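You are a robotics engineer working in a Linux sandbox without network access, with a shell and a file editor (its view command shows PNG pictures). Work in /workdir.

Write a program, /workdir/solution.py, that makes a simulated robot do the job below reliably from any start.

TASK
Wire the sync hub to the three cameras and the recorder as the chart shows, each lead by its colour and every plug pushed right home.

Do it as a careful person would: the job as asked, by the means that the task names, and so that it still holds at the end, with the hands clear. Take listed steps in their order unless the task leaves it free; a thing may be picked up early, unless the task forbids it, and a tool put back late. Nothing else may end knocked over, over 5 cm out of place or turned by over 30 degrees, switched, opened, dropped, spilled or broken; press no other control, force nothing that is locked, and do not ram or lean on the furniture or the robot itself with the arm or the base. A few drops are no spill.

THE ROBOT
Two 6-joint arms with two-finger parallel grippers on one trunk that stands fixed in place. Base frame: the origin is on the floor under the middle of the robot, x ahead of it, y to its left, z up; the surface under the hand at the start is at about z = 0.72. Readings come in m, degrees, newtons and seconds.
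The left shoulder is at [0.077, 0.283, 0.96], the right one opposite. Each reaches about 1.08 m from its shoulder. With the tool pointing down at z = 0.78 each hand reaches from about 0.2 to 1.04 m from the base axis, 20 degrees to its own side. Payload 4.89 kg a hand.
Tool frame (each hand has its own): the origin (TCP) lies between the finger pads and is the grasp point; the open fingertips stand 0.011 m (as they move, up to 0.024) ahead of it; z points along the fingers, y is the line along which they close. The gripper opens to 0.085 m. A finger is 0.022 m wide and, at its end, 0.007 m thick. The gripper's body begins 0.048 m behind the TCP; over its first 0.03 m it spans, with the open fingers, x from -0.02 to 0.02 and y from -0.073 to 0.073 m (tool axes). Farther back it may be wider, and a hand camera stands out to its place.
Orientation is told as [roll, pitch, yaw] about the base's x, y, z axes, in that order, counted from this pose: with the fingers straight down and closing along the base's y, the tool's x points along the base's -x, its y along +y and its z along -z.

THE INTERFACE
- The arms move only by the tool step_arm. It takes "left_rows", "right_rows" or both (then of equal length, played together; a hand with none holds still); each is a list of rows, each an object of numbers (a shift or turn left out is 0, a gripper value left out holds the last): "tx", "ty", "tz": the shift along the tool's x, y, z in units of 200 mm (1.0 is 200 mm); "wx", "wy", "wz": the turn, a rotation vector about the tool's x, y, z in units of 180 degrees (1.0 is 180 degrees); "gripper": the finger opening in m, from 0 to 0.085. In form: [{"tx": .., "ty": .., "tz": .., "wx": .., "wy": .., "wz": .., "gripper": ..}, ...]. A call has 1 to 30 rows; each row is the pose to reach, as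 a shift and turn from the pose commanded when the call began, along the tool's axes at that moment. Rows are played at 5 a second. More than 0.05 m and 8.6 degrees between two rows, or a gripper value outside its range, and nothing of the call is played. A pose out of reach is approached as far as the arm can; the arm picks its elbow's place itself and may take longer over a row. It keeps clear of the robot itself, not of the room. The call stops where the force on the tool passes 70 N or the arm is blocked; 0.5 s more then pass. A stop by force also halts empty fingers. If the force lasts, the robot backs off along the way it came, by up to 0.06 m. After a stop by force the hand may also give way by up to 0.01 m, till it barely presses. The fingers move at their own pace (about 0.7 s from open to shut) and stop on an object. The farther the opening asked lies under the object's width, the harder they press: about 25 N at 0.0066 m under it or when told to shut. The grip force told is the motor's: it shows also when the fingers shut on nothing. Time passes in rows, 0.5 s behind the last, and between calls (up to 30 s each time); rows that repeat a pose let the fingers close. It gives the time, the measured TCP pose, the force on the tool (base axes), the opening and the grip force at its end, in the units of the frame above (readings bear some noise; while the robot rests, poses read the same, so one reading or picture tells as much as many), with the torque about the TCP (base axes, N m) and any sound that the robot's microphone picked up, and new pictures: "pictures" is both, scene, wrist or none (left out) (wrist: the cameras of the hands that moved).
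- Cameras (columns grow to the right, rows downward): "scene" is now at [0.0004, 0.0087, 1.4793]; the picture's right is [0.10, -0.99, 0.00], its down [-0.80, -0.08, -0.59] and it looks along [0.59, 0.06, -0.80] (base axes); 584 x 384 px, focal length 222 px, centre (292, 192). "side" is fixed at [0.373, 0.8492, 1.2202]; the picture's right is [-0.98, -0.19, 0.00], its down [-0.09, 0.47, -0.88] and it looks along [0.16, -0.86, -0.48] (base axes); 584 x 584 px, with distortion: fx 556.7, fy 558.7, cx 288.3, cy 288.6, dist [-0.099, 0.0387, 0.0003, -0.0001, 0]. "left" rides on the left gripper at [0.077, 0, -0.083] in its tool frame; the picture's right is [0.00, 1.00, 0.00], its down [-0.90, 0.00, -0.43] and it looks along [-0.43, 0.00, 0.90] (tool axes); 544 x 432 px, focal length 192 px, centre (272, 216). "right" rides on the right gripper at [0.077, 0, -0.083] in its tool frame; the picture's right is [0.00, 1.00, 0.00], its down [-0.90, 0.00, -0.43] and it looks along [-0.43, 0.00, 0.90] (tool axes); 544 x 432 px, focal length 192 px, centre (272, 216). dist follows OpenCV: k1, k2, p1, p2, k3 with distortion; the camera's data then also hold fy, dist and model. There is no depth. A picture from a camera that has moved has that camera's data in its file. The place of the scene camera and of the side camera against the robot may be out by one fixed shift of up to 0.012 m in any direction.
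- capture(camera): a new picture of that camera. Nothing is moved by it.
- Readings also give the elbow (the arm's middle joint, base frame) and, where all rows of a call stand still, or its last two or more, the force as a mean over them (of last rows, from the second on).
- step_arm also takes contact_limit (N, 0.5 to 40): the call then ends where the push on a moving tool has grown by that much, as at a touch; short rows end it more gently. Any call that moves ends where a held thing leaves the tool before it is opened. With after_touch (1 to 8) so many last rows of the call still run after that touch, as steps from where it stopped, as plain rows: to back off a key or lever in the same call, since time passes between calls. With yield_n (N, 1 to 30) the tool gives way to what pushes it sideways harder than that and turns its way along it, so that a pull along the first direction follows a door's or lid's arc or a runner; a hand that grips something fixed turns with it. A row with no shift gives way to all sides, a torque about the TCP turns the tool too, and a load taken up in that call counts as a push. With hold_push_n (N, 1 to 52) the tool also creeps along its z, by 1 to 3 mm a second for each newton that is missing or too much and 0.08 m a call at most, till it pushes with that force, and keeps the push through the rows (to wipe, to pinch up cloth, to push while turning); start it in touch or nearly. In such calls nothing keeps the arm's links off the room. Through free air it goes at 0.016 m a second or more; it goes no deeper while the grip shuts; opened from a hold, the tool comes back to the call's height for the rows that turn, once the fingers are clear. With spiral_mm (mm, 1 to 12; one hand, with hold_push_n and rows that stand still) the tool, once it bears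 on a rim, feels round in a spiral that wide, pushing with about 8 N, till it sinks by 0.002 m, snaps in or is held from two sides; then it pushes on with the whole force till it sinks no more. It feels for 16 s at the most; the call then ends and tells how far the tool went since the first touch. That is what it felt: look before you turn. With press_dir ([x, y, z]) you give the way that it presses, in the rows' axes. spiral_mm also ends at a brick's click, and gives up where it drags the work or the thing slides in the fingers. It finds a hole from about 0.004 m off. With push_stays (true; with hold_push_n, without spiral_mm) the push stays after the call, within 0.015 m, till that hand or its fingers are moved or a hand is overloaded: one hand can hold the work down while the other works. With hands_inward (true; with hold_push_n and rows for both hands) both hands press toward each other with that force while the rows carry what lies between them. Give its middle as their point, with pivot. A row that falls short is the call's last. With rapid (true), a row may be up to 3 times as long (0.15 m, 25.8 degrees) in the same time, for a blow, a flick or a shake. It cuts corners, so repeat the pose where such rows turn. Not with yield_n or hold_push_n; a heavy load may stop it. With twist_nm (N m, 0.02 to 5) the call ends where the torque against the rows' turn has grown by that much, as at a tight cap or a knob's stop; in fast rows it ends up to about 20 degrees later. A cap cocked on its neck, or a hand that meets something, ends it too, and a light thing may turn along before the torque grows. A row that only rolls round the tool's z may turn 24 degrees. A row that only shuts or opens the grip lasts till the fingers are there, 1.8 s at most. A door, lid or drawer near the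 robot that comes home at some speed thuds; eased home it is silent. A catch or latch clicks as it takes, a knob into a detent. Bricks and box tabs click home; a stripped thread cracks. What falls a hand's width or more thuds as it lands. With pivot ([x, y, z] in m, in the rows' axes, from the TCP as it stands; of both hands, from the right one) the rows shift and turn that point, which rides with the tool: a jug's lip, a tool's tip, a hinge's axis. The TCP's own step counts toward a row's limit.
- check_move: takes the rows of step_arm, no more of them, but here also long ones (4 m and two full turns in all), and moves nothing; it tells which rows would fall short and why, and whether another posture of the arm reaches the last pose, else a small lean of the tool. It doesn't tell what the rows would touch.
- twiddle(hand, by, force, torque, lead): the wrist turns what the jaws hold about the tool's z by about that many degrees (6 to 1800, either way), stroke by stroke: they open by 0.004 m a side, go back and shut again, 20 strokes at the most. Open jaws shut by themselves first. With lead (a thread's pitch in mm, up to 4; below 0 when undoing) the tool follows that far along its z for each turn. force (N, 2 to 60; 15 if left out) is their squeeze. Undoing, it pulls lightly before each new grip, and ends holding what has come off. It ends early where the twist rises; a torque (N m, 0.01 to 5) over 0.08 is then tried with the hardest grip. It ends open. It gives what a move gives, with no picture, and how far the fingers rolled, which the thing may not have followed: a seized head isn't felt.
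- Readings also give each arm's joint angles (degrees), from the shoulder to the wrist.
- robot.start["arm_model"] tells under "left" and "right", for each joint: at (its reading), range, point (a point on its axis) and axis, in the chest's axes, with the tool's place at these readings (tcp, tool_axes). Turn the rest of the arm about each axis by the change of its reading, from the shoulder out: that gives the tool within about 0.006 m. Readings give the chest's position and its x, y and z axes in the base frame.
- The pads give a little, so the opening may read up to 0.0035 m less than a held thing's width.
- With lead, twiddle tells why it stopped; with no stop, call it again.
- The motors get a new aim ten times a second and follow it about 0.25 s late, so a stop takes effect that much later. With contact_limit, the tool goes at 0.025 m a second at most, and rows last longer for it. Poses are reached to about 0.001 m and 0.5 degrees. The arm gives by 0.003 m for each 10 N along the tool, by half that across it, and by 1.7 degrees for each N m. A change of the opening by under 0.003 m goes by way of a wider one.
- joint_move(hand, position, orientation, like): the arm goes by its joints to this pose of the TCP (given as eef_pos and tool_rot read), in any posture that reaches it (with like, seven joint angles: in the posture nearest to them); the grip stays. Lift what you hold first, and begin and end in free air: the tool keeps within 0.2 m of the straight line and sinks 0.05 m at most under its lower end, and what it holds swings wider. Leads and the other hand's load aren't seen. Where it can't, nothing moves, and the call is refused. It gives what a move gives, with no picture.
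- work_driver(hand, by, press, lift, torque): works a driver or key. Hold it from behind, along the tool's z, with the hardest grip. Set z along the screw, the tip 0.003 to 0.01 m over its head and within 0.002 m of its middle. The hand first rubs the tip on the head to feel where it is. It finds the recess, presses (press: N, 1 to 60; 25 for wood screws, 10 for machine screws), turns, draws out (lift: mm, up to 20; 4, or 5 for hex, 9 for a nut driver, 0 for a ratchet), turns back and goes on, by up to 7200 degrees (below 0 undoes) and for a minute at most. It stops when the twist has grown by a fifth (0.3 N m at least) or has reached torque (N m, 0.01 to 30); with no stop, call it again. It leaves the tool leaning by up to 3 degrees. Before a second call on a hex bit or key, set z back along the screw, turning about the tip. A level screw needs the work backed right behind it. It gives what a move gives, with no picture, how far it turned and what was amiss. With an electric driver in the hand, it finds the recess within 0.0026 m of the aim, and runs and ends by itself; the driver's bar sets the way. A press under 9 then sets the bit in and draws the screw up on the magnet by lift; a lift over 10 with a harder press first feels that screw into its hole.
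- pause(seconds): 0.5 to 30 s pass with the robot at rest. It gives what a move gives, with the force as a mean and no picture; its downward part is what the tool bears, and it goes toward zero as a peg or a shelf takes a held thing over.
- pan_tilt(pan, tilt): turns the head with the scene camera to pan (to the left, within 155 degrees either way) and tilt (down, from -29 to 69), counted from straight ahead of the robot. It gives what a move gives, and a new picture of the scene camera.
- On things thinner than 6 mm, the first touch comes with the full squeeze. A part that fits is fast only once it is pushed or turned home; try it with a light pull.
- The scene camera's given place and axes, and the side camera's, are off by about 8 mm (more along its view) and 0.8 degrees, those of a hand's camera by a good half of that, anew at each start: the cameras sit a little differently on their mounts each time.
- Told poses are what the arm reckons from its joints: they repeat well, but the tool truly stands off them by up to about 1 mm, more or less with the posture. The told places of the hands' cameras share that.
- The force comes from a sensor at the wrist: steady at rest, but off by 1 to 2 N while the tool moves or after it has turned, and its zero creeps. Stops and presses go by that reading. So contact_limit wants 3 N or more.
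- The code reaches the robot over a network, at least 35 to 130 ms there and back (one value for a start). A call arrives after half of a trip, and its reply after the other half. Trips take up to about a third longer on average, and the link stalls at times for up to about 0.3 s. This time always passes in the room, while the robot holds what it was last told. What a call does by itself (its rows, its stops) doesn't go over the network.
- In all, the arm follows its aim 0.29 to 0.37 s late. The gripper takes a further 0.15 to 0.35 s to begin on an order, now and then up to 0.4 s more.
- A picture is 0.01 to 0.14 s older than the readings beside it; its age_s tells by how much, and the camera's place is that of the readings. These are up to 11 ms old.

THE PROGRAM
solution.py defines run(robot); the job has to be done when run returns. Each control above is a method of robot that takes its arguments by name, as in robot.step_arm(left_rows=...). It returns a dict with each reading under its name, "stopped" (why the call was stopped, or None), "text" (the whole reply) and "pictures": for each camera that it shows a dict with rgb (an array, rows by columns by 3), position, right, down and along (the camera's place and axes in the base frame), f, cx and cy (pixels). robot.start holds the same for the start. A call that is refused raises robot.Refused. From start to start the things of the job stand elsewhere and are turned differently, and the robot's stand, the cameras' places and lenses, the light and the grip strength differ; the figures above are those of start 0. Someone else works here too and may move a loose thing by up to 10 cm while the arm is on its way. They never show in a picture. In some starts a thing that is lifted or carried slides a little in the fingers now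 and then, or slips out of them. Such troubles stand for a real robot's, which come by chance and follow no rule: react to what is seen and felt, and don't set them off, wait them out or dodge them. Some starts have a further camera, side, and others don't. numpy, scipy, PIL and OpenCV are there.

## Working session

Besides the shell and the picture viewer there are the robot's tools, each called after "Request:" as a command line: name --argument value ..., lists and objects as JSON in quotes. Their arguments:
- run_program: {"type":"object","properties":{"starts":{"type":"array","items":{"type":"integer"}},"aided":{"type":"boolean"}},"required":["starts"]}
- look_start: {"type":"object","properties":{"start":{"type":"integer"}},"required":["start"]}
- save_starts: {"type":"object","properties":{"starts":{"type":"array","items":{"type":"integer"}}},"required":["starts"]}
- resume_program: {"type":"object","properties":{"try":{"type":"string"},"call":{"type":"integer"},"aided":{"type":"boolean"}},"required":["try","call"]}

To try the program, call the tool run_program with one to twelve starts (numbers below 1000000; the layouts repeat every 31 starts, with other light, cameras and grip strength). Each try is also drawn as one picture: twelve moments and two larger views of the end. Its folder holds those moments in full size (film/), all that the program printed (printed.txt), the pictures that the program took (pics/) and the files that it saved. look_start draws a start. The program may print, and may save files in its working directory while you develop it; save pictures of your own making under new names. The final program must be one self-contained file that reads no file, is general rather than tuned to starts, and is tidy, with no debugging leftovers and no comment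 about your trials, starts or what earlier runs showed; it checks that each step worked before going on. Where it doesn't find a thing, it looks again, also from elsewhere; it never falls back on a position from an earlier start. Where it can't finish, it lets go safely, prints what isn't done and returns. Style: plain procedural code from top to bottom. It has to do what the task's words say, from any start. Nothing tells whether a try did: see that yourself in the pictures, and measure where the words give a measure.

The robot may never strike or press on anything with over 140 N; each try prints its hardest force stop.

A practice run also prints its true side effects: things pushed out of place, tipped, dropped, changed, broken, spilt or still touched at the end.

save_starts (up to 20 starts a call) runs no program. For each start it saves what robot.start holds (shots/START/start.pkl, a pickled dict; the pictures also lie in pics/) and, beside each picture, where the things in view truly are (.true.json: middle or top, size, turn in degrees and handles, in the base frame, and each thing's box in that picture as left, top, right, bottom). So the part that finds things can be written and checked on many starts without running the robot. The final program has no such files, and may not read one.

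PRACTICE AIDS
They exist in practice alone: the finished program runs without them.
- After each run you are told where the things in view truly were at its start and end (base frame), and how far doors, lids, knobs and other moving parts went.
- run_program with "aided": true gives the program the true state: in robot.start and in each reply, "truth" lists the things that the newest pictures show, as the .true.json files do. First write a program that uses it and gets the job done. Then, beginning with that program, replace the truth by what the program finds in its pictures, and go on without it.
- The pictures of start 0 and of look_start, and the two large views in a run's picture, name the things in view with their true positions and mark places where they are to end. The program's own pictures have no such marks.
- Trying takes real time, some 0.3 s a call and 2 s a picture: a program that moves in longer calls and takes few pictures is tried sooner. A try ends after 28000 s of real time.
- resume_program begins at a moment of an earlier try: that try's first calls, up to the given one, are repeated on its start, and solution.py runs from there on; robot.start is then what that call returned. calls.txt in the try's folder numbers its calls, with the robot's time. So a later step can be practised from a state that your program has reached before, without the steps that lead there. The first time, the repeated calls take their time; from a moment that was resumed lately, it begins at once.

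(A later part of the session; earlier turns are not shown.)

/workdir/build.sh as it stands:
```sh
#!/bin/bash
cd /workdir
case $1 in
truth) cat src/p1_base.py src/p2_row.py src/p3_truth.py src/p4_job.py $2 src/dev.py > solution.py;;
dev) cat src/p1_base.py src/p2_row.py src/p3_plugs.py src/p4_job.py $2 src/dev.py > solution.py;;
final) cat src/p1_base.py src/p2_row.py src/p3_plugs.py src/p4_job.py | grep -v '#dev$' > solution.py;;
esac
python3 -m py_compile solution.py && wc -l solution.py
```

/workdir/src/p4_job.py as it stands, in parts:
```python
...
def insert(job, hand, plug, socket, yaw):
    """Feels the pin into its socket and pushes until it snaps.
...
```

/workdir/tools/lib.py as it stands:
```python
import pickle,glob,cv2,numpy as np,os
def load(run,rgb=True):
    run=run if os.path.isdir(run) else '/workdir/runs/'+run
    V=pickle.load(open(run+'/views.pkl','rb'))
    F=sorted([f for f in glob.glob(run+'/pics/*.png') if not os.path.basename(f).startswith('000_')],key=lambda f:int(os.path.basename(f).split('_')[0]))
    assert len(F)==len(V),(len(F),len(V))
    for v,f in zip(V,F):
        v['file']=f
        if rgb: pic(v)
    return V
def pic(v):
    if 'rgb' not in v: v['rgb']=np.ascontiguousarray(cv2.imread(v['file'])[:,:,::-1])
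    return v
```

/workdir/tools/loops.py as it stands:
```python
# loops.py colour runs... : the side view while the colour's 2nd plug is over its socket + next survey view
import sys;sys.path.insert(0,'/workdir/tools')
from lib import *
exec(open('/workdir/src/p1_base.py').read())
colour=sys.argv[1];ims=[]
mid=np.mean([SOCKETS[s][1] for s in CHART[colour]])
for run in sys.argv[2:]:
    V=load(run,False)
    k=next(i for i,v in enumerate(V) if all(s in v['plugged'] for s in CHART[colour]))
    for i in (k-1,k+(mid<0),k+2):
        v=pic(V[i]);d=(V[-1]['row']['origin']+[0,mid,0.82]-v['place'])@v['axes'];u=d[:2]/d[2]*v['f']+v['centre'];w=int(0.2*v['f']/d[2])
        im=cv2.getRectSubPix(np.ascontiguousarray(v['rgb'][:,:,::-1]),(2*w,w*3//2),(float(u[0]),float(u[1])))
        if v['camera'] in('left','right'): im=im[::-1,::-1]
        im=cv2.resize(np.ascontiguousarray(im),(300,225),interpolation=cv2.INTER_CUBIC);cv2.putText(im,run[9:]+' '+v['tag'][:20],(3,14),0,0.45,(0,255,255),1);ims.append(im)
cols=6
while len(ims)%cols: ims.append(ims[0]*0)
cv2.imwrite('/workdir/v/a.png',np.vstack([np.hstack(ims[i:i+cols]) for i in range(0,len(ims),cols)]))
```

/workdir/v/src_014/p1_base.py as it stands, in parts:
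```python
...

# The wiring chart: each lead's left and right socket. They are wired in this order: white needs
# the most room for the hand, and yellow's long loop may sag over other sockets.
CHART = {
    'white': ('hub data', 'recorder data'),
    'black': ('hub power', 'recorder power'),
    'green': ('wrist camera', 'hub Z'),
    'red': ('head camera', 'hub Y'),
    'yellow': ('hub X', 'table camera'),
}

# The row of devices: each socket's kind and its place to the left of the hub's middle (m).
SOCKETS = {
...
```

View /workdir/v/a.png

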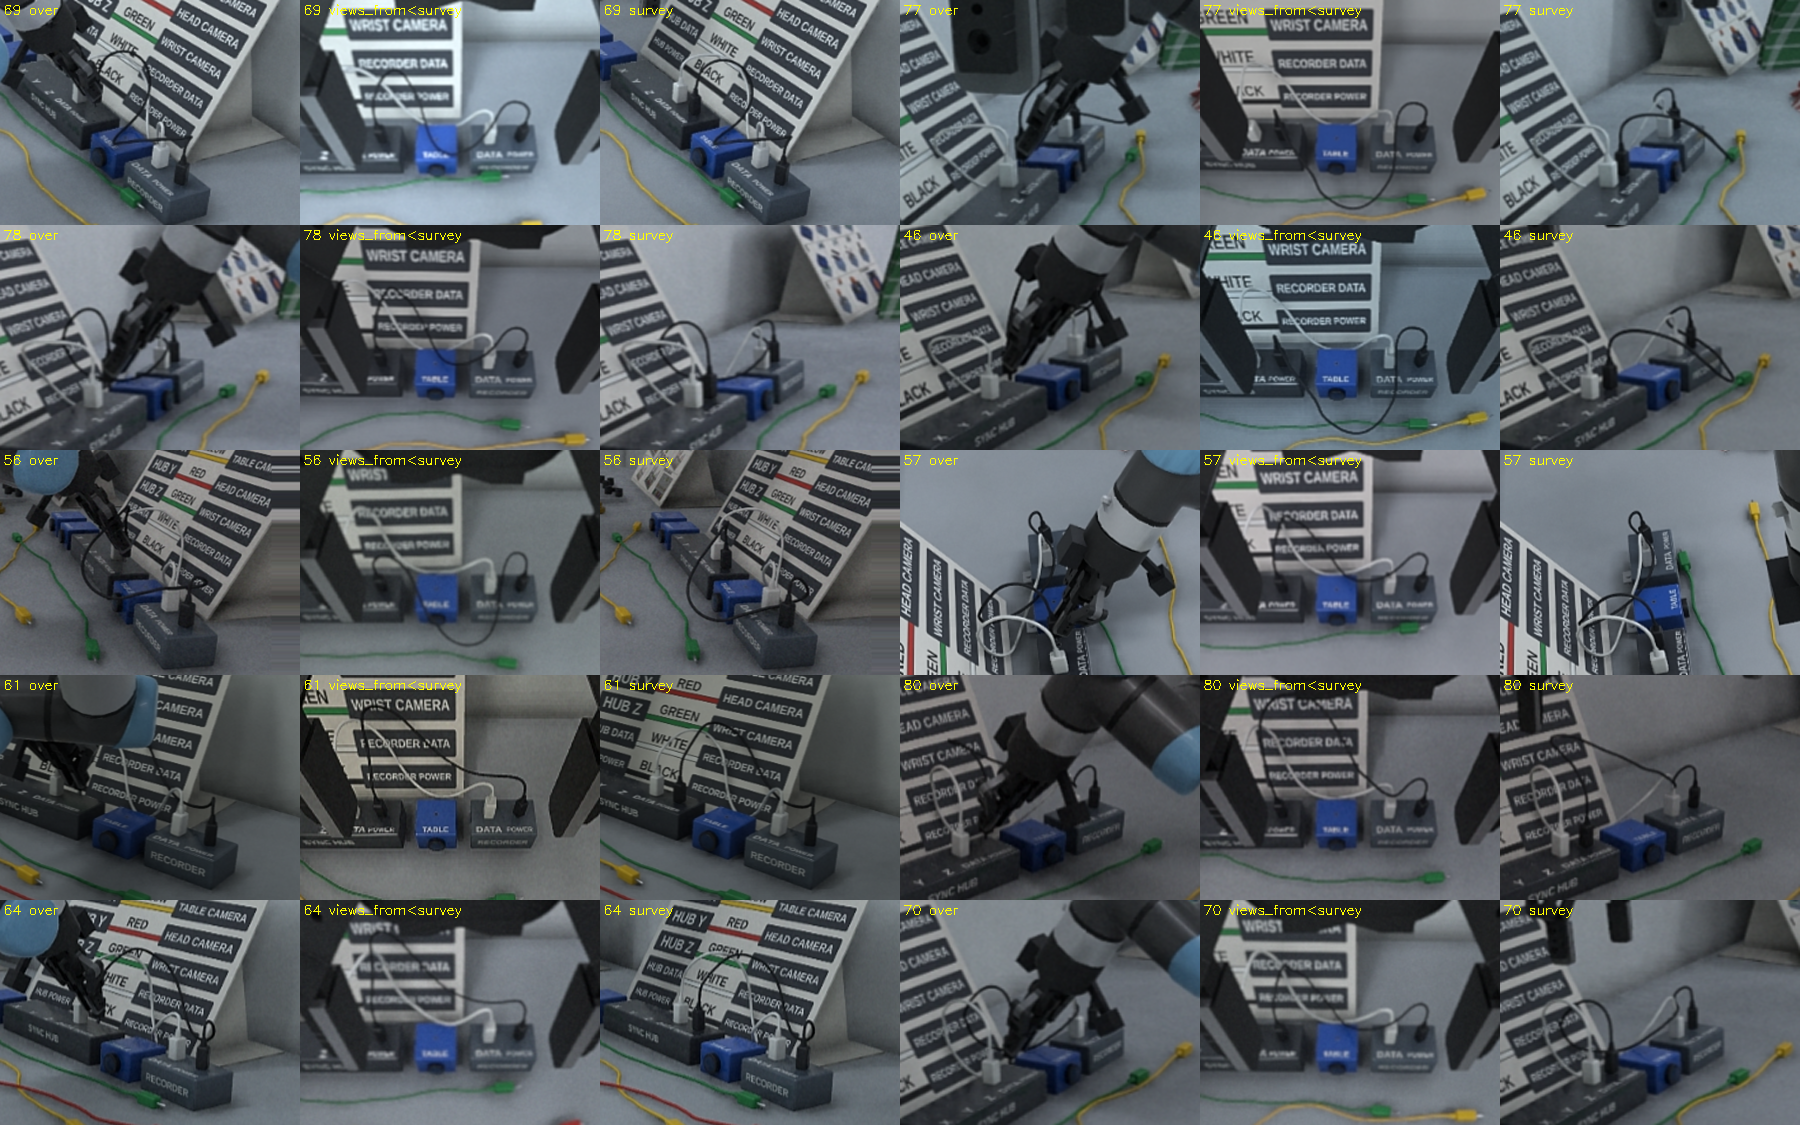

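```bash
cd /workdir; cat > tools/mids.py <<'EOF'
import sys;sys.path.insert(0,'/workdir/tools')
from lib import *
exec(open('/workdir/src/p1_base.py').read())
for a in sys.argv[1:]:
 for run in sorted(glob.glob('/workdir/runs/'+a)):
  try: V=pickle.load(open(run+'/views.pkl','rb'))
  except: continue
  out=[]
  for c in CHART:
    k=next((i for i,v in enumerate(V) if all(s in v['plugged'] for s in CHART[c])),None)
    if k is None: continue
    q=[np.array(t['centre'])-v['row']['origin'] for v in V[k:k+3] for t in v['truth'] or [] if t['name']==c+' sync lead']
    if q: out.append((k,'%s(%4.0f,%3.0f)'%(c[0],q[0][0]*1000,q[0][2]*1000-762)))
  print(run[14:],' '.join(o for k,o in sorted(out)))
EOF
python3 tools/mids.py '010_*' '011_*' '012_*' '014_*' '015_*'
```

```text
010_start31 w(  49, 37) b(  63, 50) g(  49, 18) y(  37, 88) r(  72, 75)
010_start38 
010_start52 w(  37, 48) b(  31, 42) g(  66, 59) y(  29, 99) r(  63, 62)
010_start59 w(  44, 33) b(  59, 52) g(  65, 57) y(  37, 89) r(  62, 59)
011_start32 w(  41, 49) b(  60, 54) g(  67, 59) y(  27,101) r(  63, 60)
011_start33 w(  46, 26) b(  58, 55) g(  47, 22) r(  31, 88)
011_start34 w(  44, 33) b(  61, 55) g(  62, 45) y(  34, 90) r(  64, 59)
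011_start35 w(  39, 49) b(  54, 47) g(  39, 10) y(  23, 84) r(  62, 60)
011_start36 w(  46, 28) b(  36, 52) g(  68, 57) y(  38, 85) r(  65, 57)
011_start37 w(  44, 33) b(  62, 60) g(  48, 21) y(  35, 88) r(  62, 60)
011_start38 w(  48, 21) b(  64, 53) g(  68, 52) y(  39, 86) r(  64, 53)
011_start39 w(  48, 40) b(  26, 41) g(  60, 50) y(  37, 90) r(  65, 59)
011_start40 w(  48, 35) b(  64, 63) g(  59, 55) y(  42, 84) r(  64, 57)
011_start41 w(  49, 35) b(  60, 55) g(  64, 57) y( -29, 74) r(  63, 60)
011_start42 w(  48, 26) b(  26, 42) g(  68, 56) y( -31, 69) r(  63, 54)
011_start44 w(  41, 48) b(  62, 63) g(  64, 52) y(  24, 94) r(  62, 58)
012_start33 w(  45, 41) b(  55, 58) g(  62, 52) y(  18, 85) r(  59, 61)
012_start35 w(  40, 36) b(  55, 47) g(  38, 14) y(  26, 34) r(  33, 87)
014_start43 w(  46, 30) b(  37, 38) g(  68, 55) r(  64, 56) y(  35, 88)
014_start45 w(  47, 22) b(  24, 40) g(  48, 22) r(  38, 80) y(  42, 78)
014_start46 w(  48, 22) b( -48, 34) g(  57, 39) r(  64, 55) y( -31, 26)
014_start47 w(  48, 28) b(  60, 55) g(  63, 50) r(  65, 55) y(  40, 78)
014_start48 w(  38, 46) b(  29, 41) g(  58, 52) r(  72, 76) y(  26, 83)
014_start49 w(  45, 34) b(  38, 66) g(  61, 48) r(  63, 57) y(  41, 85)
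014_start50 w(  38, 38) b(  56, 53) g(  58, 51) r(  34, 87) y(  26, 78)
014_start51 w(  46, 28) b(  58, 46) g(  68, 55) r(  34, 86) y(  27, 79)
014_start53 w(  44, 34) b(  32, 38) g(  56, 39) r(  35, 86) y(  28, 74)
014_start54 w(  46, 41) b(  28, 46) g(  59, 50) r(  37, 85) y(  39, 76)
014_start55 w(  39, 36) b(  58, 46) g(  51, 23) r(  63, 51) y(  29, 70)
014_start56 w(  45, 29) b( -32, 34) g(  62, 46) r(  63, 56) y(  70, 74)
015_start57 w(  46, 30) b(  35, 40) g(  64, 49) r(  36, 86) y(  28, 78)
015_start58 w(  46, 28) b(  34, 60) g(  57, 51) r(  36, 84) y(  23, 79)
015_start60 w(  51, 21) b(  39, 34) g(  63, 49) r(  66, 52) y(  41, 86)
015_start61 w(  53, 38) b(  61, 56) g(  57, 52) r(  63, 55) y(  24, 83)
015_start64 w(  37, 46) b(  59, 54) g(  65, 55) r(  34, 87) y(  25, 80)
015_start66 w(  40, 39) b(  31, 57) g(  49, 23) r(  36, 84) y(  28, 79)
015_start69 w(  49, 19) b(  12, 41) g(  63, 41) r(  64, 51) y(  44, 73)
015_start70 w(  46, 33) b(  33, 39) g(  59, 51) r(  64, 54) y(  31, 89)
015_start77 w(  49, 22) b( -48, 32) g(  51, 21) r(  66, 57) y(  68, 57)
015_start78 w(  47, 27) b(  26, 42) g(  60, 47) r(  73, 76) y(  24, 83)
015_start80 w(  45, 35) b(  34, 80) g(  61, 49) r(  33, 88) y(  27, 79)
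015_start86 w(  47, 29) b(  35, 39) g(  56, 31) r(  36, 86) y(  35, 86)
```

```bash
cd /workdir && python3 - <<'EOF'
p='src/p1_base.py'
s=open(p).read()
old=s[s.index('# The wiring chart'):s.index('# The row of devices')]
new='''# The wiring chart: each lead's left and right socket. They are wired in this order: white needs
# the most room for the hand, and black's loop may sag over the table camera's socket.
CHART = {
    'white': ('hub data', 'recorder data'),
    'green': ('wrist camera', 'hub Z'),
    'red': ('head camera', 'hub Y'),
    'yellow': ('hub X', 'table camera'),
    'black': ('hub power', 'recorder power'),
}

'''
s=s.replace(old,new)
open(p,'w').write(s)
EOF
./build.sh dev
```

```text
938 solution.py
```

Request:
run_program --starts '[69,63,65,67,68,71,72,73,74,75,76,79]' --aided true

```text
start 69: the program ran to its end; ended at 560 s after 332 calls; force stops 0; side effects: none; picture: runs/016_start69/film.png
truly, at the start (base frame, m): red sync lead middle [0.607, -0.391, 0.723]; red plug middle [0.573, -0.144, 0.727], turned 8.0 degrees; red plug middle [0.642, -0.637, 0.727], turned -172.0 degrees; white sync lead middle [0.67, -0.243, 0.723]; white plug middle [0.688, 0.004, 0.727], turned -4.0 degrees; white plug middle [0.653, -0.488, 0.728], turned 176.0 degrees; yellow sync lead middle [0.729, -0.362, 0.724]; yellow plug middle [0.707, -0.117, 0.727], turned 3.0 degrees; yellow plug middle [0.738, -0.609, 0.727], turned -178.0 degrees; black sync lead middle [0.722, -0.219, 0.723]; black plug middle [0.727, 0.022, 0.727], turned 11.0 degrees; black plug middle [0.654, -0.453, 0.736], turned 158.0 degrees; green sync lead middle [0.805, -0.307, 0.723]; green plug middle [0.786, -0.058, 0.727], turned 4.0 degrees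; green plug middle [0.822, -0.555, 0.727], turned -176.0 degrees; yellow pattern block middle [0.611, 0.097, 0.732], turned -86.0 degrees
truly, at the end (base frame, m): red sync lead middle [0.906, -0.174, 0.838]; red plug middle [0.867, -0.04, 0.775], turned 58.0 degrees; red plug middle [0.867, -0.257, 0.775], turned -180.0 degrees; white sync lead middle [0.82, -0.411, 0.791]; white plug middle [0.867, -0.547, 0.778], turned -180.0 degrees; white plug middle [0.867, -0.343, 0.778], turned -179.0 degrees; yellow sync lead middle [0.922, -0.328, 0.809]; yellow plug middle [0.867, -0.214, 0.775], turned 0.0 degrees; yellow plug middle [0.867, -0.467, 0.775], turned 120.0 degrees; black sync lead middle [0.93, -0.463, 0.814]; black plug middle [0.866, -0.386, 0.778], turned 88.0 degrees; black plug middle [0.866, -0.593, 0.778], turned 118.0 degrees; green sync lead middle [0.919, -0.215, 0.782]; green plug middle [0.867, -0.13, 0.775], turned 60.0 degrees; green plug middle [0.867, -0.3, 0.775], turned -90.0 degrees; white pattern block middle [0.611, 0.225, 0.732], turned -90.0 degrees
All five leads are plugged in.

start 63: the program ran to its end; ended at 431 s after 255 calls; force stops 0; side effects: none; picture: runs/016_start63/film.png
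truly, at the start (base frame, m): red sync lead middle [0.467, -0.045, 0.723]; red plug middle [0.474, 0.204, 0.727], turned -2.0 degrees; red plug middle [0.46, -0.294, 0.727], turned 178.0 degrees; white sync lead middle [0.527, -0.039, 0.723]; white plug middle [0.523, 0.208, 0.727], turned 3.0 degrees; white plug middle [0.528, -0.285, 0.727], turned 180.0 degrees; yellow sync lead middle [0.551, 0.092, 0.723]; yellow plug middle [0.542, 0.341, 0.727], turned 12.0 degrees; yellow plug middle [0.549, -0.157, 0.727], turned -179.0 degrees; black sync lead middle [0.627, 0.188, 0.724]; black plug middle [0.673, 0.43, 0.727], turned -11.0 degrees; black plug middle [0.581, -0.053, 0.727], turned 169.0 degrees; green sync lead middle [0.636, 0.136, 0.723]; green plug middle [0.602, 0.382, 0.727], turned -4.0 degrees; green plug middle [0.662, -0.109, 0.727], turned 179.0 degrees; round bubble level middle [0.525, 0.447, 0.729], turned 0.0 degrees
truly, at the end (base frame, m): red sync lead middle [0.756, 0.173, 0.842]; red plug middle [0.717, 0.31, 0.775], turned 58.0 degrees; red plug middle [0.717, 0.093, 0.775], turned -180.0 degrees; white sync lead middle [0.762, -0.07, 0.794]; white plug middle [0.717, 0.007, 0.777], turned 0.0 degrees; white plug middle [0.718, -0.196, 0.778], turned 180.0 degrees; yellow sync lead middle [0.786, 0.016, 0.84]; yellow plug middle [0.717, 0.136, 0.775], turned 0.0 degrees; yellow plug middle [0.717, -0.117, 0.775], turned 119.0 degrees; black sync lead middle [0.743, -0.108, 0.826]; black plug middle [0.717, -0.036, 0.777], turned 0.0 degrees; black plug middle [0.717, -0.243, 0.777], turned 117.0 degrees; green sync lead middle [0.78, 0.117, 0.809]; green plug middle [0.717, 0.22, 0.775], turned 59.0 degrees; green plug middle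 [0.717, 0.05, 0.775], turned 179.0 degrees; white pattern block middle [0.461, 0.575, 0.732], turned -90.0 degrees
All five leads are plugged in.

start 65: the program ran to its end; ended at 515 s after 305 calls; force stops 0; side effects: none; picture: runs/016_start65/film.png
truly, at the start (base frame, m): red sync lead middle [0.51, 0.037, 0.723]; red plug middle [0.514, 0.286, 0.727], turned -1.0 degrees; red plug middle [0.506, -0.212, 0.727], turned 179.0 degrees; white sync lead middle [0.576, 0.083, 0.723]; white plug middle [0.585, 0.33, 0.727], turned -2.0 degrees; white plug middle [0.569, -0.163, 0.727], turned 178.0 degrees; yellow sync lead middle [0.613, -0.062, 0.723]; yellow plug middle [0.606, 0.186, 0.727], turned 2.0 degrees; yellow plug middle [0.622, -0.311, 0.727], turned -178.0 degrees; black sync lead middle [0.695, 0.089, 0.723]; black plug middle [0.722, 0.331, 0.727], turned -1.0 degrees; black plug middle [0.667, -0.152, 0.727], turned -176.0 degrees; green sync lead middle [0.699, -0.064, 0.724]; green plug middle [0.677, 0.183, 0.728], turned 7.0 degrees; green plug middle [0.709, -0.312, 0.727], turned -176.0 degrees; yellow pattern block middle [0.511, 0.397, 0.732], turned -86.0 degrees
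truly, at the end (base frame, m): red sync lead middle [0.83, 0.13, 0.816]; red plug middle [0.767, 0.26, 0.775], turned 59.0 degrees; red plug middle [0.767, 0.043, 0.775], turned -179.0 degrees; white sync lead middle [0.808, -0.128, 0.807]; white plug middle [0.767, -0.043, 0.778], turned 1.0 degrees; white plug middle [0.768, -0.246, 0.779], turned 180.0 degrees; yellow sync lead middle [0.773, -0.034, 0.831]; yellow plug middle [0.767, 0.086, 0.775], turned 89.0 degrees; yellow plug middle [0.767, -0.167, 0.775], turned 120.0 degrees; black sync lead middle [0.782, -0.162, 0.838]; black plug middle [0.764, -0.086, 0.779], turned -1.0 degrees; black plug middle [0.767, -0.293, 0.777], turned 120.0 degrees; green sync lead middle [0.831, 0.069, 0.81]; green plug middle [0.767, 0.17, 0.775], turned 59.0 degrees; green plug middle [0.767, 0.0, 0.775], turned -179.0 degrees; white pattern block middle [0.511, 0.525, 0.732], turned -90.0 degrees
All five leads are plugged in.

start 67: the program ran to its end; ended at 447 s after 255 calls; force stops 0; side effects: none; picture: runs/016_start67/film.png
truly, at the start (base frame, m): red sync lead middle [0.462, -0.004, 0.723]; red plug middle [0.434, 0.244, 0.727], turned 7.0 degrees; red plug middle [0.498, -0.25, 0.727], turned -166.0 degrees; white sync lead middle [0.49, 0.089, 0.723]; white plug middle [0.486, 0.336, 0.727], turned 1.0 degrees; white plug middle [0.495, -0.156, 0.727], turned 179.0 degrees; yellow sync lead middle [0.544, -0.012, 0.723]; yellow plug middle [0.556, 0.237, 0.727], turned -2.0 degrees; yellow plug middle [0.535, -0.261, 0.727], turned 178.0 degrees; black sync lead middle [0.607, 0.135, 0.723]; black plug middle [0.598, 0.381, 0.727], turned 2.0 degrees; black plug middle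 [0.616, -0.112, 0.727], turned -178.0 degrees; green sync lead middle [0.631, 0.03, 0.723]; green plug middle [0.616, 0.279, 0.727], turned 3.0 degrees; green plug middle [0.644, -0.219, 0.727], turned -177.0 degrees; brass thumb nut middle [0.588, 0.511, 0.728], turned 0.0 degrees
truly, at the end (base frame, m): red sync lead middle [0.755, 0.174, 0.842]; red plug middle [0.717, 0.31, 0.775], turned 59.0 degrees; red plug middle [0.717, 0.093, 0.775], turned -179.0 degrees; white sync lead middle [0.761, -0.071, 0.798]; white plug middle [0.717, 0.007, 0.777], turned 0.0 degrees; white plug middle [0.717, -0.197, 0.778], turned -179.0 degrees; yellow sync lead middle [0.784, 0.019, 0.837]; yellow plug middle [0.717, 0.136, 0.775], turned 3.0 degrees; yellow plug middle [0.717, -0.117, 0.775], turned 121.0 degrees; black sync lead middle [0.739, -0.108, 0.822]; black plug middle [0.716, -0.036, 0.778], turned -3.0 degrees; black plug middle [0.717, -0.243, 0.777], turned 121.0 degrees; green sync lead middle [0.783, 0.115, 0.815]; green plug middle [0.717, 0.22, 0.775], turned 59.0 degrees; green plug middle [0.717, 0.05, 0.775], turned -179.0 degrees; white pattern block middle [0.461, 0.575, 0.732], turned -90.0 degrees
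All five leads are plugged in.

start 68: the program ran to its end; ended at 480 s after 280 calls; force stops 0; side effects: none; picture: runs/016_start68/film.png
truly, at the start (base frame, m): red sync lead middle [0.428, 0.03, 0.723]; red plug middle [0.398, 0.278, 0.727], turned 7.0 degrees; red plug middle [0.457, -0.217, 0.727], turned -173.0 degrees; white sync lead middle [0.559, 0.113, 0.724]; white plug middle [0.539, 0.357, 0.727], turned 1.0 degrees; white plug middle [0.587, -0.128, 0.728], turned -168.0 degrees; yellow sync lead middle [0.566, -0.005, 0.723]; yellow plug middle [0.563, 0.242, 0.728], turned -6.0 degrees; yellow plug middle [0.58, -0.253, 0.727], turned -177.0 degrees; black sync lead middle [0.613, 0.221, 0.723]; black plug middle [0.61, 0.468, 0.727], turned 1.0 degrees; black plug middle [0.616, -0.026, 0.727], turned -180.0 degrees; green sync lead middle [0.634, 0.04, 0.723]; green plug middle [0.639, 0.29, 0.727], turned -2.0 degrees; green plug middle [0.623, -0.208, 0.727], turned 178.0 degrees; round bubble level middle [0.525, 0.497, 0.729], turned 0.0 degrees
truly, at the end (base frame, m): red sync lead middle [0.756, 0.223, 0.842]; red plug middle [0.717, 0.36, 0.775], turned 59.0 degrees; red plug middle [0.717, 0.143, 0.775], turned -180.0 degrees; white sync lead middle [0.766, -0.019, 0.807]; white plug middle [0.717, 0.057, 0.778], turned 2.0 degrees; white plug middle [0.717, -0.147, 0.778], turned 179.0 degrees; yellow sync lead middle [0.785, 0.067, 0.841]; yellow plug middle [0.717, 0.186, 0.775], turned 0.0 degrees; yellow plug middle [0.717, -0.067, 0.775], turned 120.0 degrees; black sync lead middle [0.776, -0.064, 0.816]; black plug middle [0.717, 0.014, 0.777], turned -4.0 degrees; black plug middle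 [0.716, -0.193, 0.778], turned 117.0 degrees; green sync lead middle [0.774, 0.156, 0.814]; green plug middle [0.717, 0.1, 0.775], turned -179.0 degrees; green plug middle [0.717, 0.27, 0.775], turned 61.0 degrees; white pattern block middle [0.461, 0.625, 0.732], turned -90.0 degrees
All five leads are plugged in.

start 71: the program ran to its end; ended at 462 s after 259 calls; force stops 0; side effects: none; picture: runs/016_start71/film.png
truly, at the start (base frame, m): red sync lead middle [0.484, -0.04, 0.723]; red plug middle [0.455, 0.207, 0.727], turned 7.0 degrees; red plug middle [0.513, -0.287, 0.727], turned -173.0 degrees; white sync lead middle [0.562, 0.089, 0.723]; white plug middle [0.574, 0.336, 0.727], turned -2.0 degrees; white plug middle [0.545, -0.156, 0.727], turned 176.0 degrees; yellow sync lead middle [0.577, -0.063, 0.723]; yellow plug middle [0.593, 0.185, 0.727], turned -3.0 degrees; yellow plug middle [0.563, -0.312, 0.727], turned 177.0 degrees; black sync lead middle [0.688, 0.066, 0.723]; black plug middle [0.717, 0.307, 0.727], turned 2.0 degrees; black plug middle [0.649, -0.175, 0.727], turned 179.0 degrees; green sync lead middle [0.69, -0.032, 0.724]; green plug middle [0.689, 0.215, 0.727], turned 5.0 degrees; green plug middle [0.664, -0.279, 0.727], turned 175.0 degrees; round bubble level middle [0.575, 0.397, 0.729], turned 0.0 degrees
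truly, at the end (base frame, m): red sync lead middle [0.806, 0.123, 0.842]; red plug middle [0.767, 0.26, 0.775], turned 57.0 degrees; red plug middle [0.767, 0.043, 0.775], turned -180.0 degrees; white sync lead middle [0.813, -0.121, 0.789]; white plug middle [0.767, -0.247, 0.778], turned -178.0 degrees; white plug middle [0.767, -0.043, 0.777], turned 0.0 degrees; yellow sync lead middle [0.83, -0.03, 0.835]; yellow plug middle [0.767, 0.086, 0.775], turned -2.0 degrees; yellow plug middle [0.767, -0.167, 0.775], turned 121.0 degrees; black sync lead middle [0.824, -0.161, 0.818]; black plug middle [0.766, -0.086, 0.778], turned -1.0 degrees; black plug middle [0.767, -0.293, 0.777], turned 120.0 degrees; green sync lead middle [0.825, 0.057, 0.815]; green plug middle [0.767, 0.0, 0.775], turned -179.0 degrees; green plug middle [0.767, 0.17, 0.775], turned 60.0 degrees; white pattern block middle [0.511, 0.525, 0.732], turned -90.0 degrees
All five leads are plugged in.

start 72: the program ran to its end; ended at 478 s after 285 calls; force stops 0; side effects: none; picture: runs/016_start72/film.png
truly, at the start (base frame, m): red sync lead middle [0.422, -0.005, 0.723]; red plug middle [0.431, 0.243, 0.727], turned -2.0 degrees; red plug middle [0.413, -0.254, 0.727], turned 178.0 degrees; white sync lead middle [0.494, 0.033, 0.723]; white plug middle [0.488, 0.28, 0.727], turned 1.0 degrees; white plug middle [0.501, -0.213, 0.727], turned -179.0 degrees; yellow sync lead middle [0.623, -0.046, 0.723]; yellow plug middle [0.589, 0.198, 0.727], turned 0.0 degrees; yellow plug middle [0.68, -0.289, 0.727], turned -167.0 degrees; black sync lead middle [0.567, 0.123, 0.723]; black plug middle [0.544, 0.369, 0.727], turned 6.0 degrees; black plug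 middle [0.591, -0.122, 0.727], turned -175.0 degrees; green sync lead middle [0.644, 0.064, 0.724]; green plug middle [0.629, 0.311, 0.727], turned 5.0 degrees; green plug middle [0.627, -0.184, 0.728], turned 179.0 degrees; round bubble level middle [0.525, 0.447, 0.729], turned 0.0 degrees
truly, at the end (base frame, m): red sync lead middle [0.759, 0.172, 0.831]; red plug middle [0.717, 0.31, 0.775], turned 60.0 degrees; red plug middle [0.717, 0.093, 0.775], turned -180.0 degrees; white sync lead middle [0.761, -0.072, 0.795]; white plug middle [0.717, 0.007, 0.777], turned 0.0 degrees; white plug middle [0.717, -0.197, 0.778], turned -180.0 degrees; yellow sync lead middle [0.784, 0.017, 0.821]; yellow plug middle [0.717, -0.117, 0.775], turned 120.0 degrees; yellow plug middle [0.717, 0.136, 0.775], turned 0.0 degrees; black sync lead middle [0.734, -0.116, 0.803]; black plug middle [0.717, -0.036, 0.777], turned 0.0 degrees; green sync lead middle [0.777, 0.119, 0.807]; green plug middle [0.717, 0.22, 0.775], turned 59.0 degrees; green plug middle [0.717, 0.05, 0.775], turned 179.0 degrees; white pattern block middle [0.461, 0.575, 0.732], turned -90.0 degrees; brown divider middle [0.316, -0.53, 0.751], turned 0.0 degrees
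All five leads are plugged in.

start 73: the program ran to its end; ended at 486 s after 277 calls; force stops 0; side effects: none; picture: runs/016_start73/film.png
truly, at the start (base frame, m): red sync lead middle [0.6, -0.045, 0.724]; red plug middle [0.618, 0.203, 0.727], turned -4.0 degrees; red plug middle [0.576, -0.292, 0.727], turned 175.0 degrees; white sync lead middle [0.511, 0.042, 0.723]; white plug middle [0.49, 0.288, 0.727], turned 5.0 degrees; white plug middle [0.532, -0.203, 0.727], turned -175.0 degrees; yellow sync lead middle [0.598, 0.077, 0.723]; yellow plug middle [0.6, 0.325, 0.727], turned 0.0 degrees; yellow plug middle [0.61, -0.171, 0.728], turned -173.0 degrees; black sync lead middle [0.662, 0.111, 0.723]; black plug middle [0.655, 0.358, 0.727], turned 2.0 degrees; black plug middle [0.67, -0.136, 0.727], turned -178.0 degrees; green sync lead middle [0.703, -0.038, 0.723]; green plug middle [0.697, 0.212, 0.727], turned 1.0 degrees; green plug middle [0.706, -0.286, 0.727], turned -179.0 degrees; round bubble level middle [0.575, 0.447, 0.729], turned 0.0 degrees
truly, at the end (base frame, m): red sync lead middle [0.83, 0.18, 0.814]; red plug middle [0.767, 0.31, 0.775], turned 57.0 degrees; red plug middle [0.767, 0.093, 0.775], turned -179.0 degrees; white sync lead middle [0.815, -0.072, 0.807]; white plug middle [0.767, 0.007, 0.777], turned 0.0 degrees; white plug middle [0.767, -0.197, 0.778], turned -179.0 degrees; yellow sync lead middle [0.837, 0.015, 0.838]; yellow plug middle [0.767, 0.136, 0.775], turned 0.0 degrees; yellow plug middle [0.767, -0.117, 0.775], turned 120.0 degrees; black sync lead middle [0.822, -0.123, 0.807]; black plug middle [0.767, -0.243, 0.777], turned 122.0 degrees; black plug middle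 [0.767, -0.036, 0.777], turned -4.0 degrees; green sync lead middle [0.831, 0.118, 0.81]; green plug middle [0.767, 0.22, 0.775], turned 59.0 degrees; green plug middle [0.767, 0.05, 0.775], turned -179.0 degrees; white pattern block middle [0.511, 0.575, 0.732], turned -90.0 degrees
All five leads are plugged in.

start 74: the program ran to its end; ended at 445 s after 255 calls; force stops 0; side effects: none; picture: runs/016_start74/film.png
truly, at the start (base frame, m): red sync lead middle [0.495, 0.069, 0.723]; red plug middle [0.469, 0.317, 0.727], turned 6.0 degrees; red plug middle [0.521, -0.179, 0.727], turned -174.0 degrees; white sync lead middle [0.578, -0.002, 0.723]; white plug middle [0.582, 0.244, 0.727], turned -1.0 degrees; white plug middle [0.576, -0.248, 0.727], turned 179.0 degrees; yellow sync lead middle [0.602, -0.085, 0.723]; yellow plug middle [0.6, 0.164, 0.727], turned 1.0 degrees; yellow plug middle [0.605, -0.334, 0.727], turned -179.0 degrees; black sync lead middle [0.624, 0.061, 0.723]; black plug middle [0.626, 0.308, 0.727], turned -2.0 degrees; black plug middle [0.623, -0.186, 0.727], turned 180.0 degrees; green sync lead middle [0.656, -0.022, 0.723]; green plug middle [0.649, 0.227, 0.727], turned -2.0 degrees; green plug middle [0.684, -0.269, 0.727], turned -172.0 degrees; round bubble level middle [0.575, 0.397, 0.729], turned 0.0 degrees
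truly, at the end (base frame, m): red sync lead middle [0.83, 0.129, 0.819]; red plug middle [0.767, 0.26, 0.775], turned 60.0 degrees; red plug middle [0.767, 0.043, 0.775], turned 179.0 degrees; white sync lead middle [0.812, -0.126, 0.79]; white plug middle [0.767, -0.043, 0.778], turned 0.0 degrees; white plug middle [0.767, -0.247, 0.778], turned -180.0 degrees; yellow sync lead middle [0.835, -0.032, 0.836]; yellow plug middle [0.767, 0.086, 0.775], turned 1.0 degrees; yellow plug middle [0.767, -0.167, 0.775], turned 120.0 degrees; black sync lead middle [0.788, -0.159, 0.822]; black plug middle [0.766, -0.086, 0.777], turned -1.0 degrees; black plug middle [0.767, -0.293, 0.777], turned 121.0 degrees; green sync lead middle [0.833, 0.063, 0.818]; green plug middle [0.767, 0.17, 0.775], turned 59.0 degrees; green plug middle [0.767, 0.0, 0.775], turned 180.0 degrees; white pattern block middle [0.511, 0.525, 0.732], turned -90.0 degrees
All five leads are plugged in.

start 75: the program ran to its end; ended at 437 s after 256 calls; force stops 0; side effects: none; picture: runs/016_start75/film.png
truly, at the start (base frame, m): red sync lead middle [0.574, -0.251, 0.723]; red plug middle [0.62, -0.007, 0.727], turned -11.0 degrees; red plug middle [0.527, -0.496, 0.727], turned 169.0 degrees; white sync lead middle [0.651, -0.109, 0.723]; white plug middle [0.644, 0.138, 0.727], turned 2.0 degrees; white plug middle [0.66, -0.355, 0.727], turned -178.0 degrees; yellow sync lead middle [0.706, -0.24, 0.723]; yellow plug middle [0.703, 0.009, 0.727], turned 1.0 degrees; yellow plug middle [0.71, -0.489, 0.727], turned -179.0 degrees; black sync lead middle [0.77, -0.156, 0.723]; black plug middle [0.803, 0.083, 0.727], turned 6.0 degrees; black plug middle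 [0.745, -0.394, 0.727], turned -174.0 degrees; green sync lead middle [0.78, -0.246, 0.724]; green plug middle [0.742, -0.001, 0.727], turned 16.0 degrees; green plug middle [0.786, -0.494, 0.727], turned -177.0 degrees; yellow pattern block middle [0.611, 0.197, 0.732], turned -86.0 degrees
truly, at the end (base frame, m): red sync lead middle [0.906, -0.076, 0.842]; red plug middle [0.867, 0.06, 0.775], turned 60.0 degrees; red plug middle [0.867, -0.157, 0.775], turned 179.0 degrees; white sync lead middle [0.915, -0.331, 0.785]; white plug middle [0.867, -0.447, 0.778], turned -178.0 degrees; white plug middle [0.867, -0.243, 0.777], turned -1.0 degrees; yellow sync lead middle [0.935, -0.233, 0.834]; yellow plug middle [0.867, -0.114, 0.775], turned -1.0 degrees; yellow plug middle [0.867, -0.367, 0.775], turned 122.0 degrees; black sync lead middle [0.932, -0.363, 0.816]; black plug middle [0.867, -0.286, 0.777], turned -1.0 degrees; black plug middle [0.868, -0.493, 0.778], turned 121.0 degrees; green sync lead middle [0.933, -0.138, 0.816]; green plug middle [0.867, -0.03, 0.775], turned 58.0 degrees; green plug middle [0.867, -0.2, 0.775], turned 177.0 degrees; white pattern block middle [0.611, 0.325, 0.732], turned -90.0 degrees
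All five leads are plugged in.

start 76: the program ran to its end; ended at 484 s after 271 calls; force stops 0; side effects: none; picture: runs/016_start76/film.png
truly, at the start (base frame, m): red sync lead middle [0.464, -0.034, 0.723]; red plug middle [0.459, 0.215, 0.727], turned 1.0 degrees; red plug middle [0.469, -0.283, 0.727], turned -179.0 degrees; white sync lead middle [0.48, 0.053, 0.723]; white plug middle [0.472, 0.299, 0.727], turned 2.0 degrees; white plug middle [0.489, -0.193, 0.727], turned -178.0 degrees; yellow sync lead middle [0.593, -0.074, 0.723]; yellow plug middle [0.574, 0.174, 0.727], turned 5.0 degrees; yellow plug middle [0.615, -0.322, 0.727], turned -175.0 degrees; black sync lead middle [0.637, 0.105, 0.724]; black plug middle [0.661, 0.35, 0.727], turned -7.0 degrees; black plug middle [0.606, -0.139, 0.727], turned 174.0 degrees; green sync lead middle [0.631, 0.093, 0.723]; green plug middle [0.614, 0.336, 0.727], turned -14.0 degrees; green plug middle [0.648, -0.145, 0.727], turned 163.0 degrees; round bubble level middle [0.525, 0.447, 0.729], turned 0.0 degrees
truly, at the end (base frame, m): red sync lead middle [0.758, 0.172, 0.838]; red plug middle [0.717, 0.31, 0.775], turned 57.0 degrees; red plug middle [0.717, 0.093, 0.775], turned 180.0 degrees; white sync lead middle [0.768, -0.073, 0.79]; white plug middle [0.717, -0.198, 0.778], turned 179.0 degrees; white plug middle [0.718, 0.007, 0.778], turned 1.0 degrees; yellow sync lead middle [0.782, 0.021, 0.831]; yellow plug middle [0.717, 0.136, 0.775], turned -1.0 degrees; yellow plug middle [0.717, -0.117, 0.775], turned 120.0 degrees; black sync lead middle [0.781, -0.117, 0.818]; black plug middle [0.717, -0.036, 0.777], turned -1.0 degrees; black plug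 middle [0.717, -0.243, 0.777], turned 120.0 degrees; green sync lead middle [0.781, 0.117, 0.812]; green plug middle [0.717, 0.22, 0.775], turned 59.0 degrees; green plug middle [0.717, 0.05, 0.775], turned 179.0 degrees; white pattern block middle [0.461, 0.575, 0.732], turned -90.0 degrees
All five leads are plugged in.

start 79: the program ran to its end; ended at 482 s after 269 calls; force stops 0; side effects: none; picture: runs/016_start79/film.png
truly, at the start (base frame, m): red sync lead middle [0.532, -0.036, 0.723]; red plug middle [0.492, 0.203, 0.727], turned -4.0 degrees; red plug middle [0.56, -0.276, 0.727], turned 175.0 degrees; white sync lead middle [0.526, 0.049, 0.724]; white plug middle [0.505, 0.292, 0.727], turned 3.0 degrees; white plug middle [0.53, -0.193, 0.727], turned -175.0 degrees; yellow sync lead middle [0.687, -0.073, 0.724]; yellow plug middle [0.668, 0.173, 0.727], turned 0.0 degrees; yellow plug middle [0.707, -0.321, 0.727], turned -176.0 degrees; black sync lead middle [0.646, 0.155, 0.723]; black plug middle [0.65, 0.401, 0.727], turned -1.0 degrees; black plug middle [0.642, -0.092, 0.727], turned 179.0 degrees; green sync lead middle [0.677, 0.074, 0.723]; green plug middle [0.692, 0.322, 0.727], turned -3.0 degrees; green plug middle [0.668, -0.174, 0.727], turned -177.0 degrees; round bubble level middle [0.575, 0.447, 0.729], turned 0.0 degrees
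truly, at the end (base frame, m): red sync lead middle [0.839, 0.186, 0.834]; red plug middle [0.767, 0.31, 0.775], turned 59.0 degrees; red plug middle [0.767, 0.093, 0.775], turned -180.0 degrees; white sync lead middle [0.812, -0.072, 0.797]; white plug middle [0.767, 0.007, 0.778], turned 0.0 degrees; white plug middle [0.767, -0.197, 0.778], turned 178.0 degrees; yellow sync lead middle [0.833, 0.015, 0.824]; yellow plug middle [0.767, -0.117, 0.775], turned 120.0 degrees; yellow plug middle [0.767, 0.136, 0.775], turned 0.0 degrees; black sync lead middle [0.794, -0.11, 0.819]; black plug middle [0.767, -0.036, 0.777], turned -3.0 degrees; black plug middle [0.766, -0.243, 0.777], turned 117.0 degrees; green sync lead middle [0.823, 0.104, 0.814]; green plug middle [0.767, 0.05, 0.775], turned -177.0 degrees; green plug middle [0.767, 0.22, 0.775], turned 60.0 degrees; white pattern block middle [0.511, 0.575, 0.732], turned -90.0 degrees
All five leads are plugged in.
```

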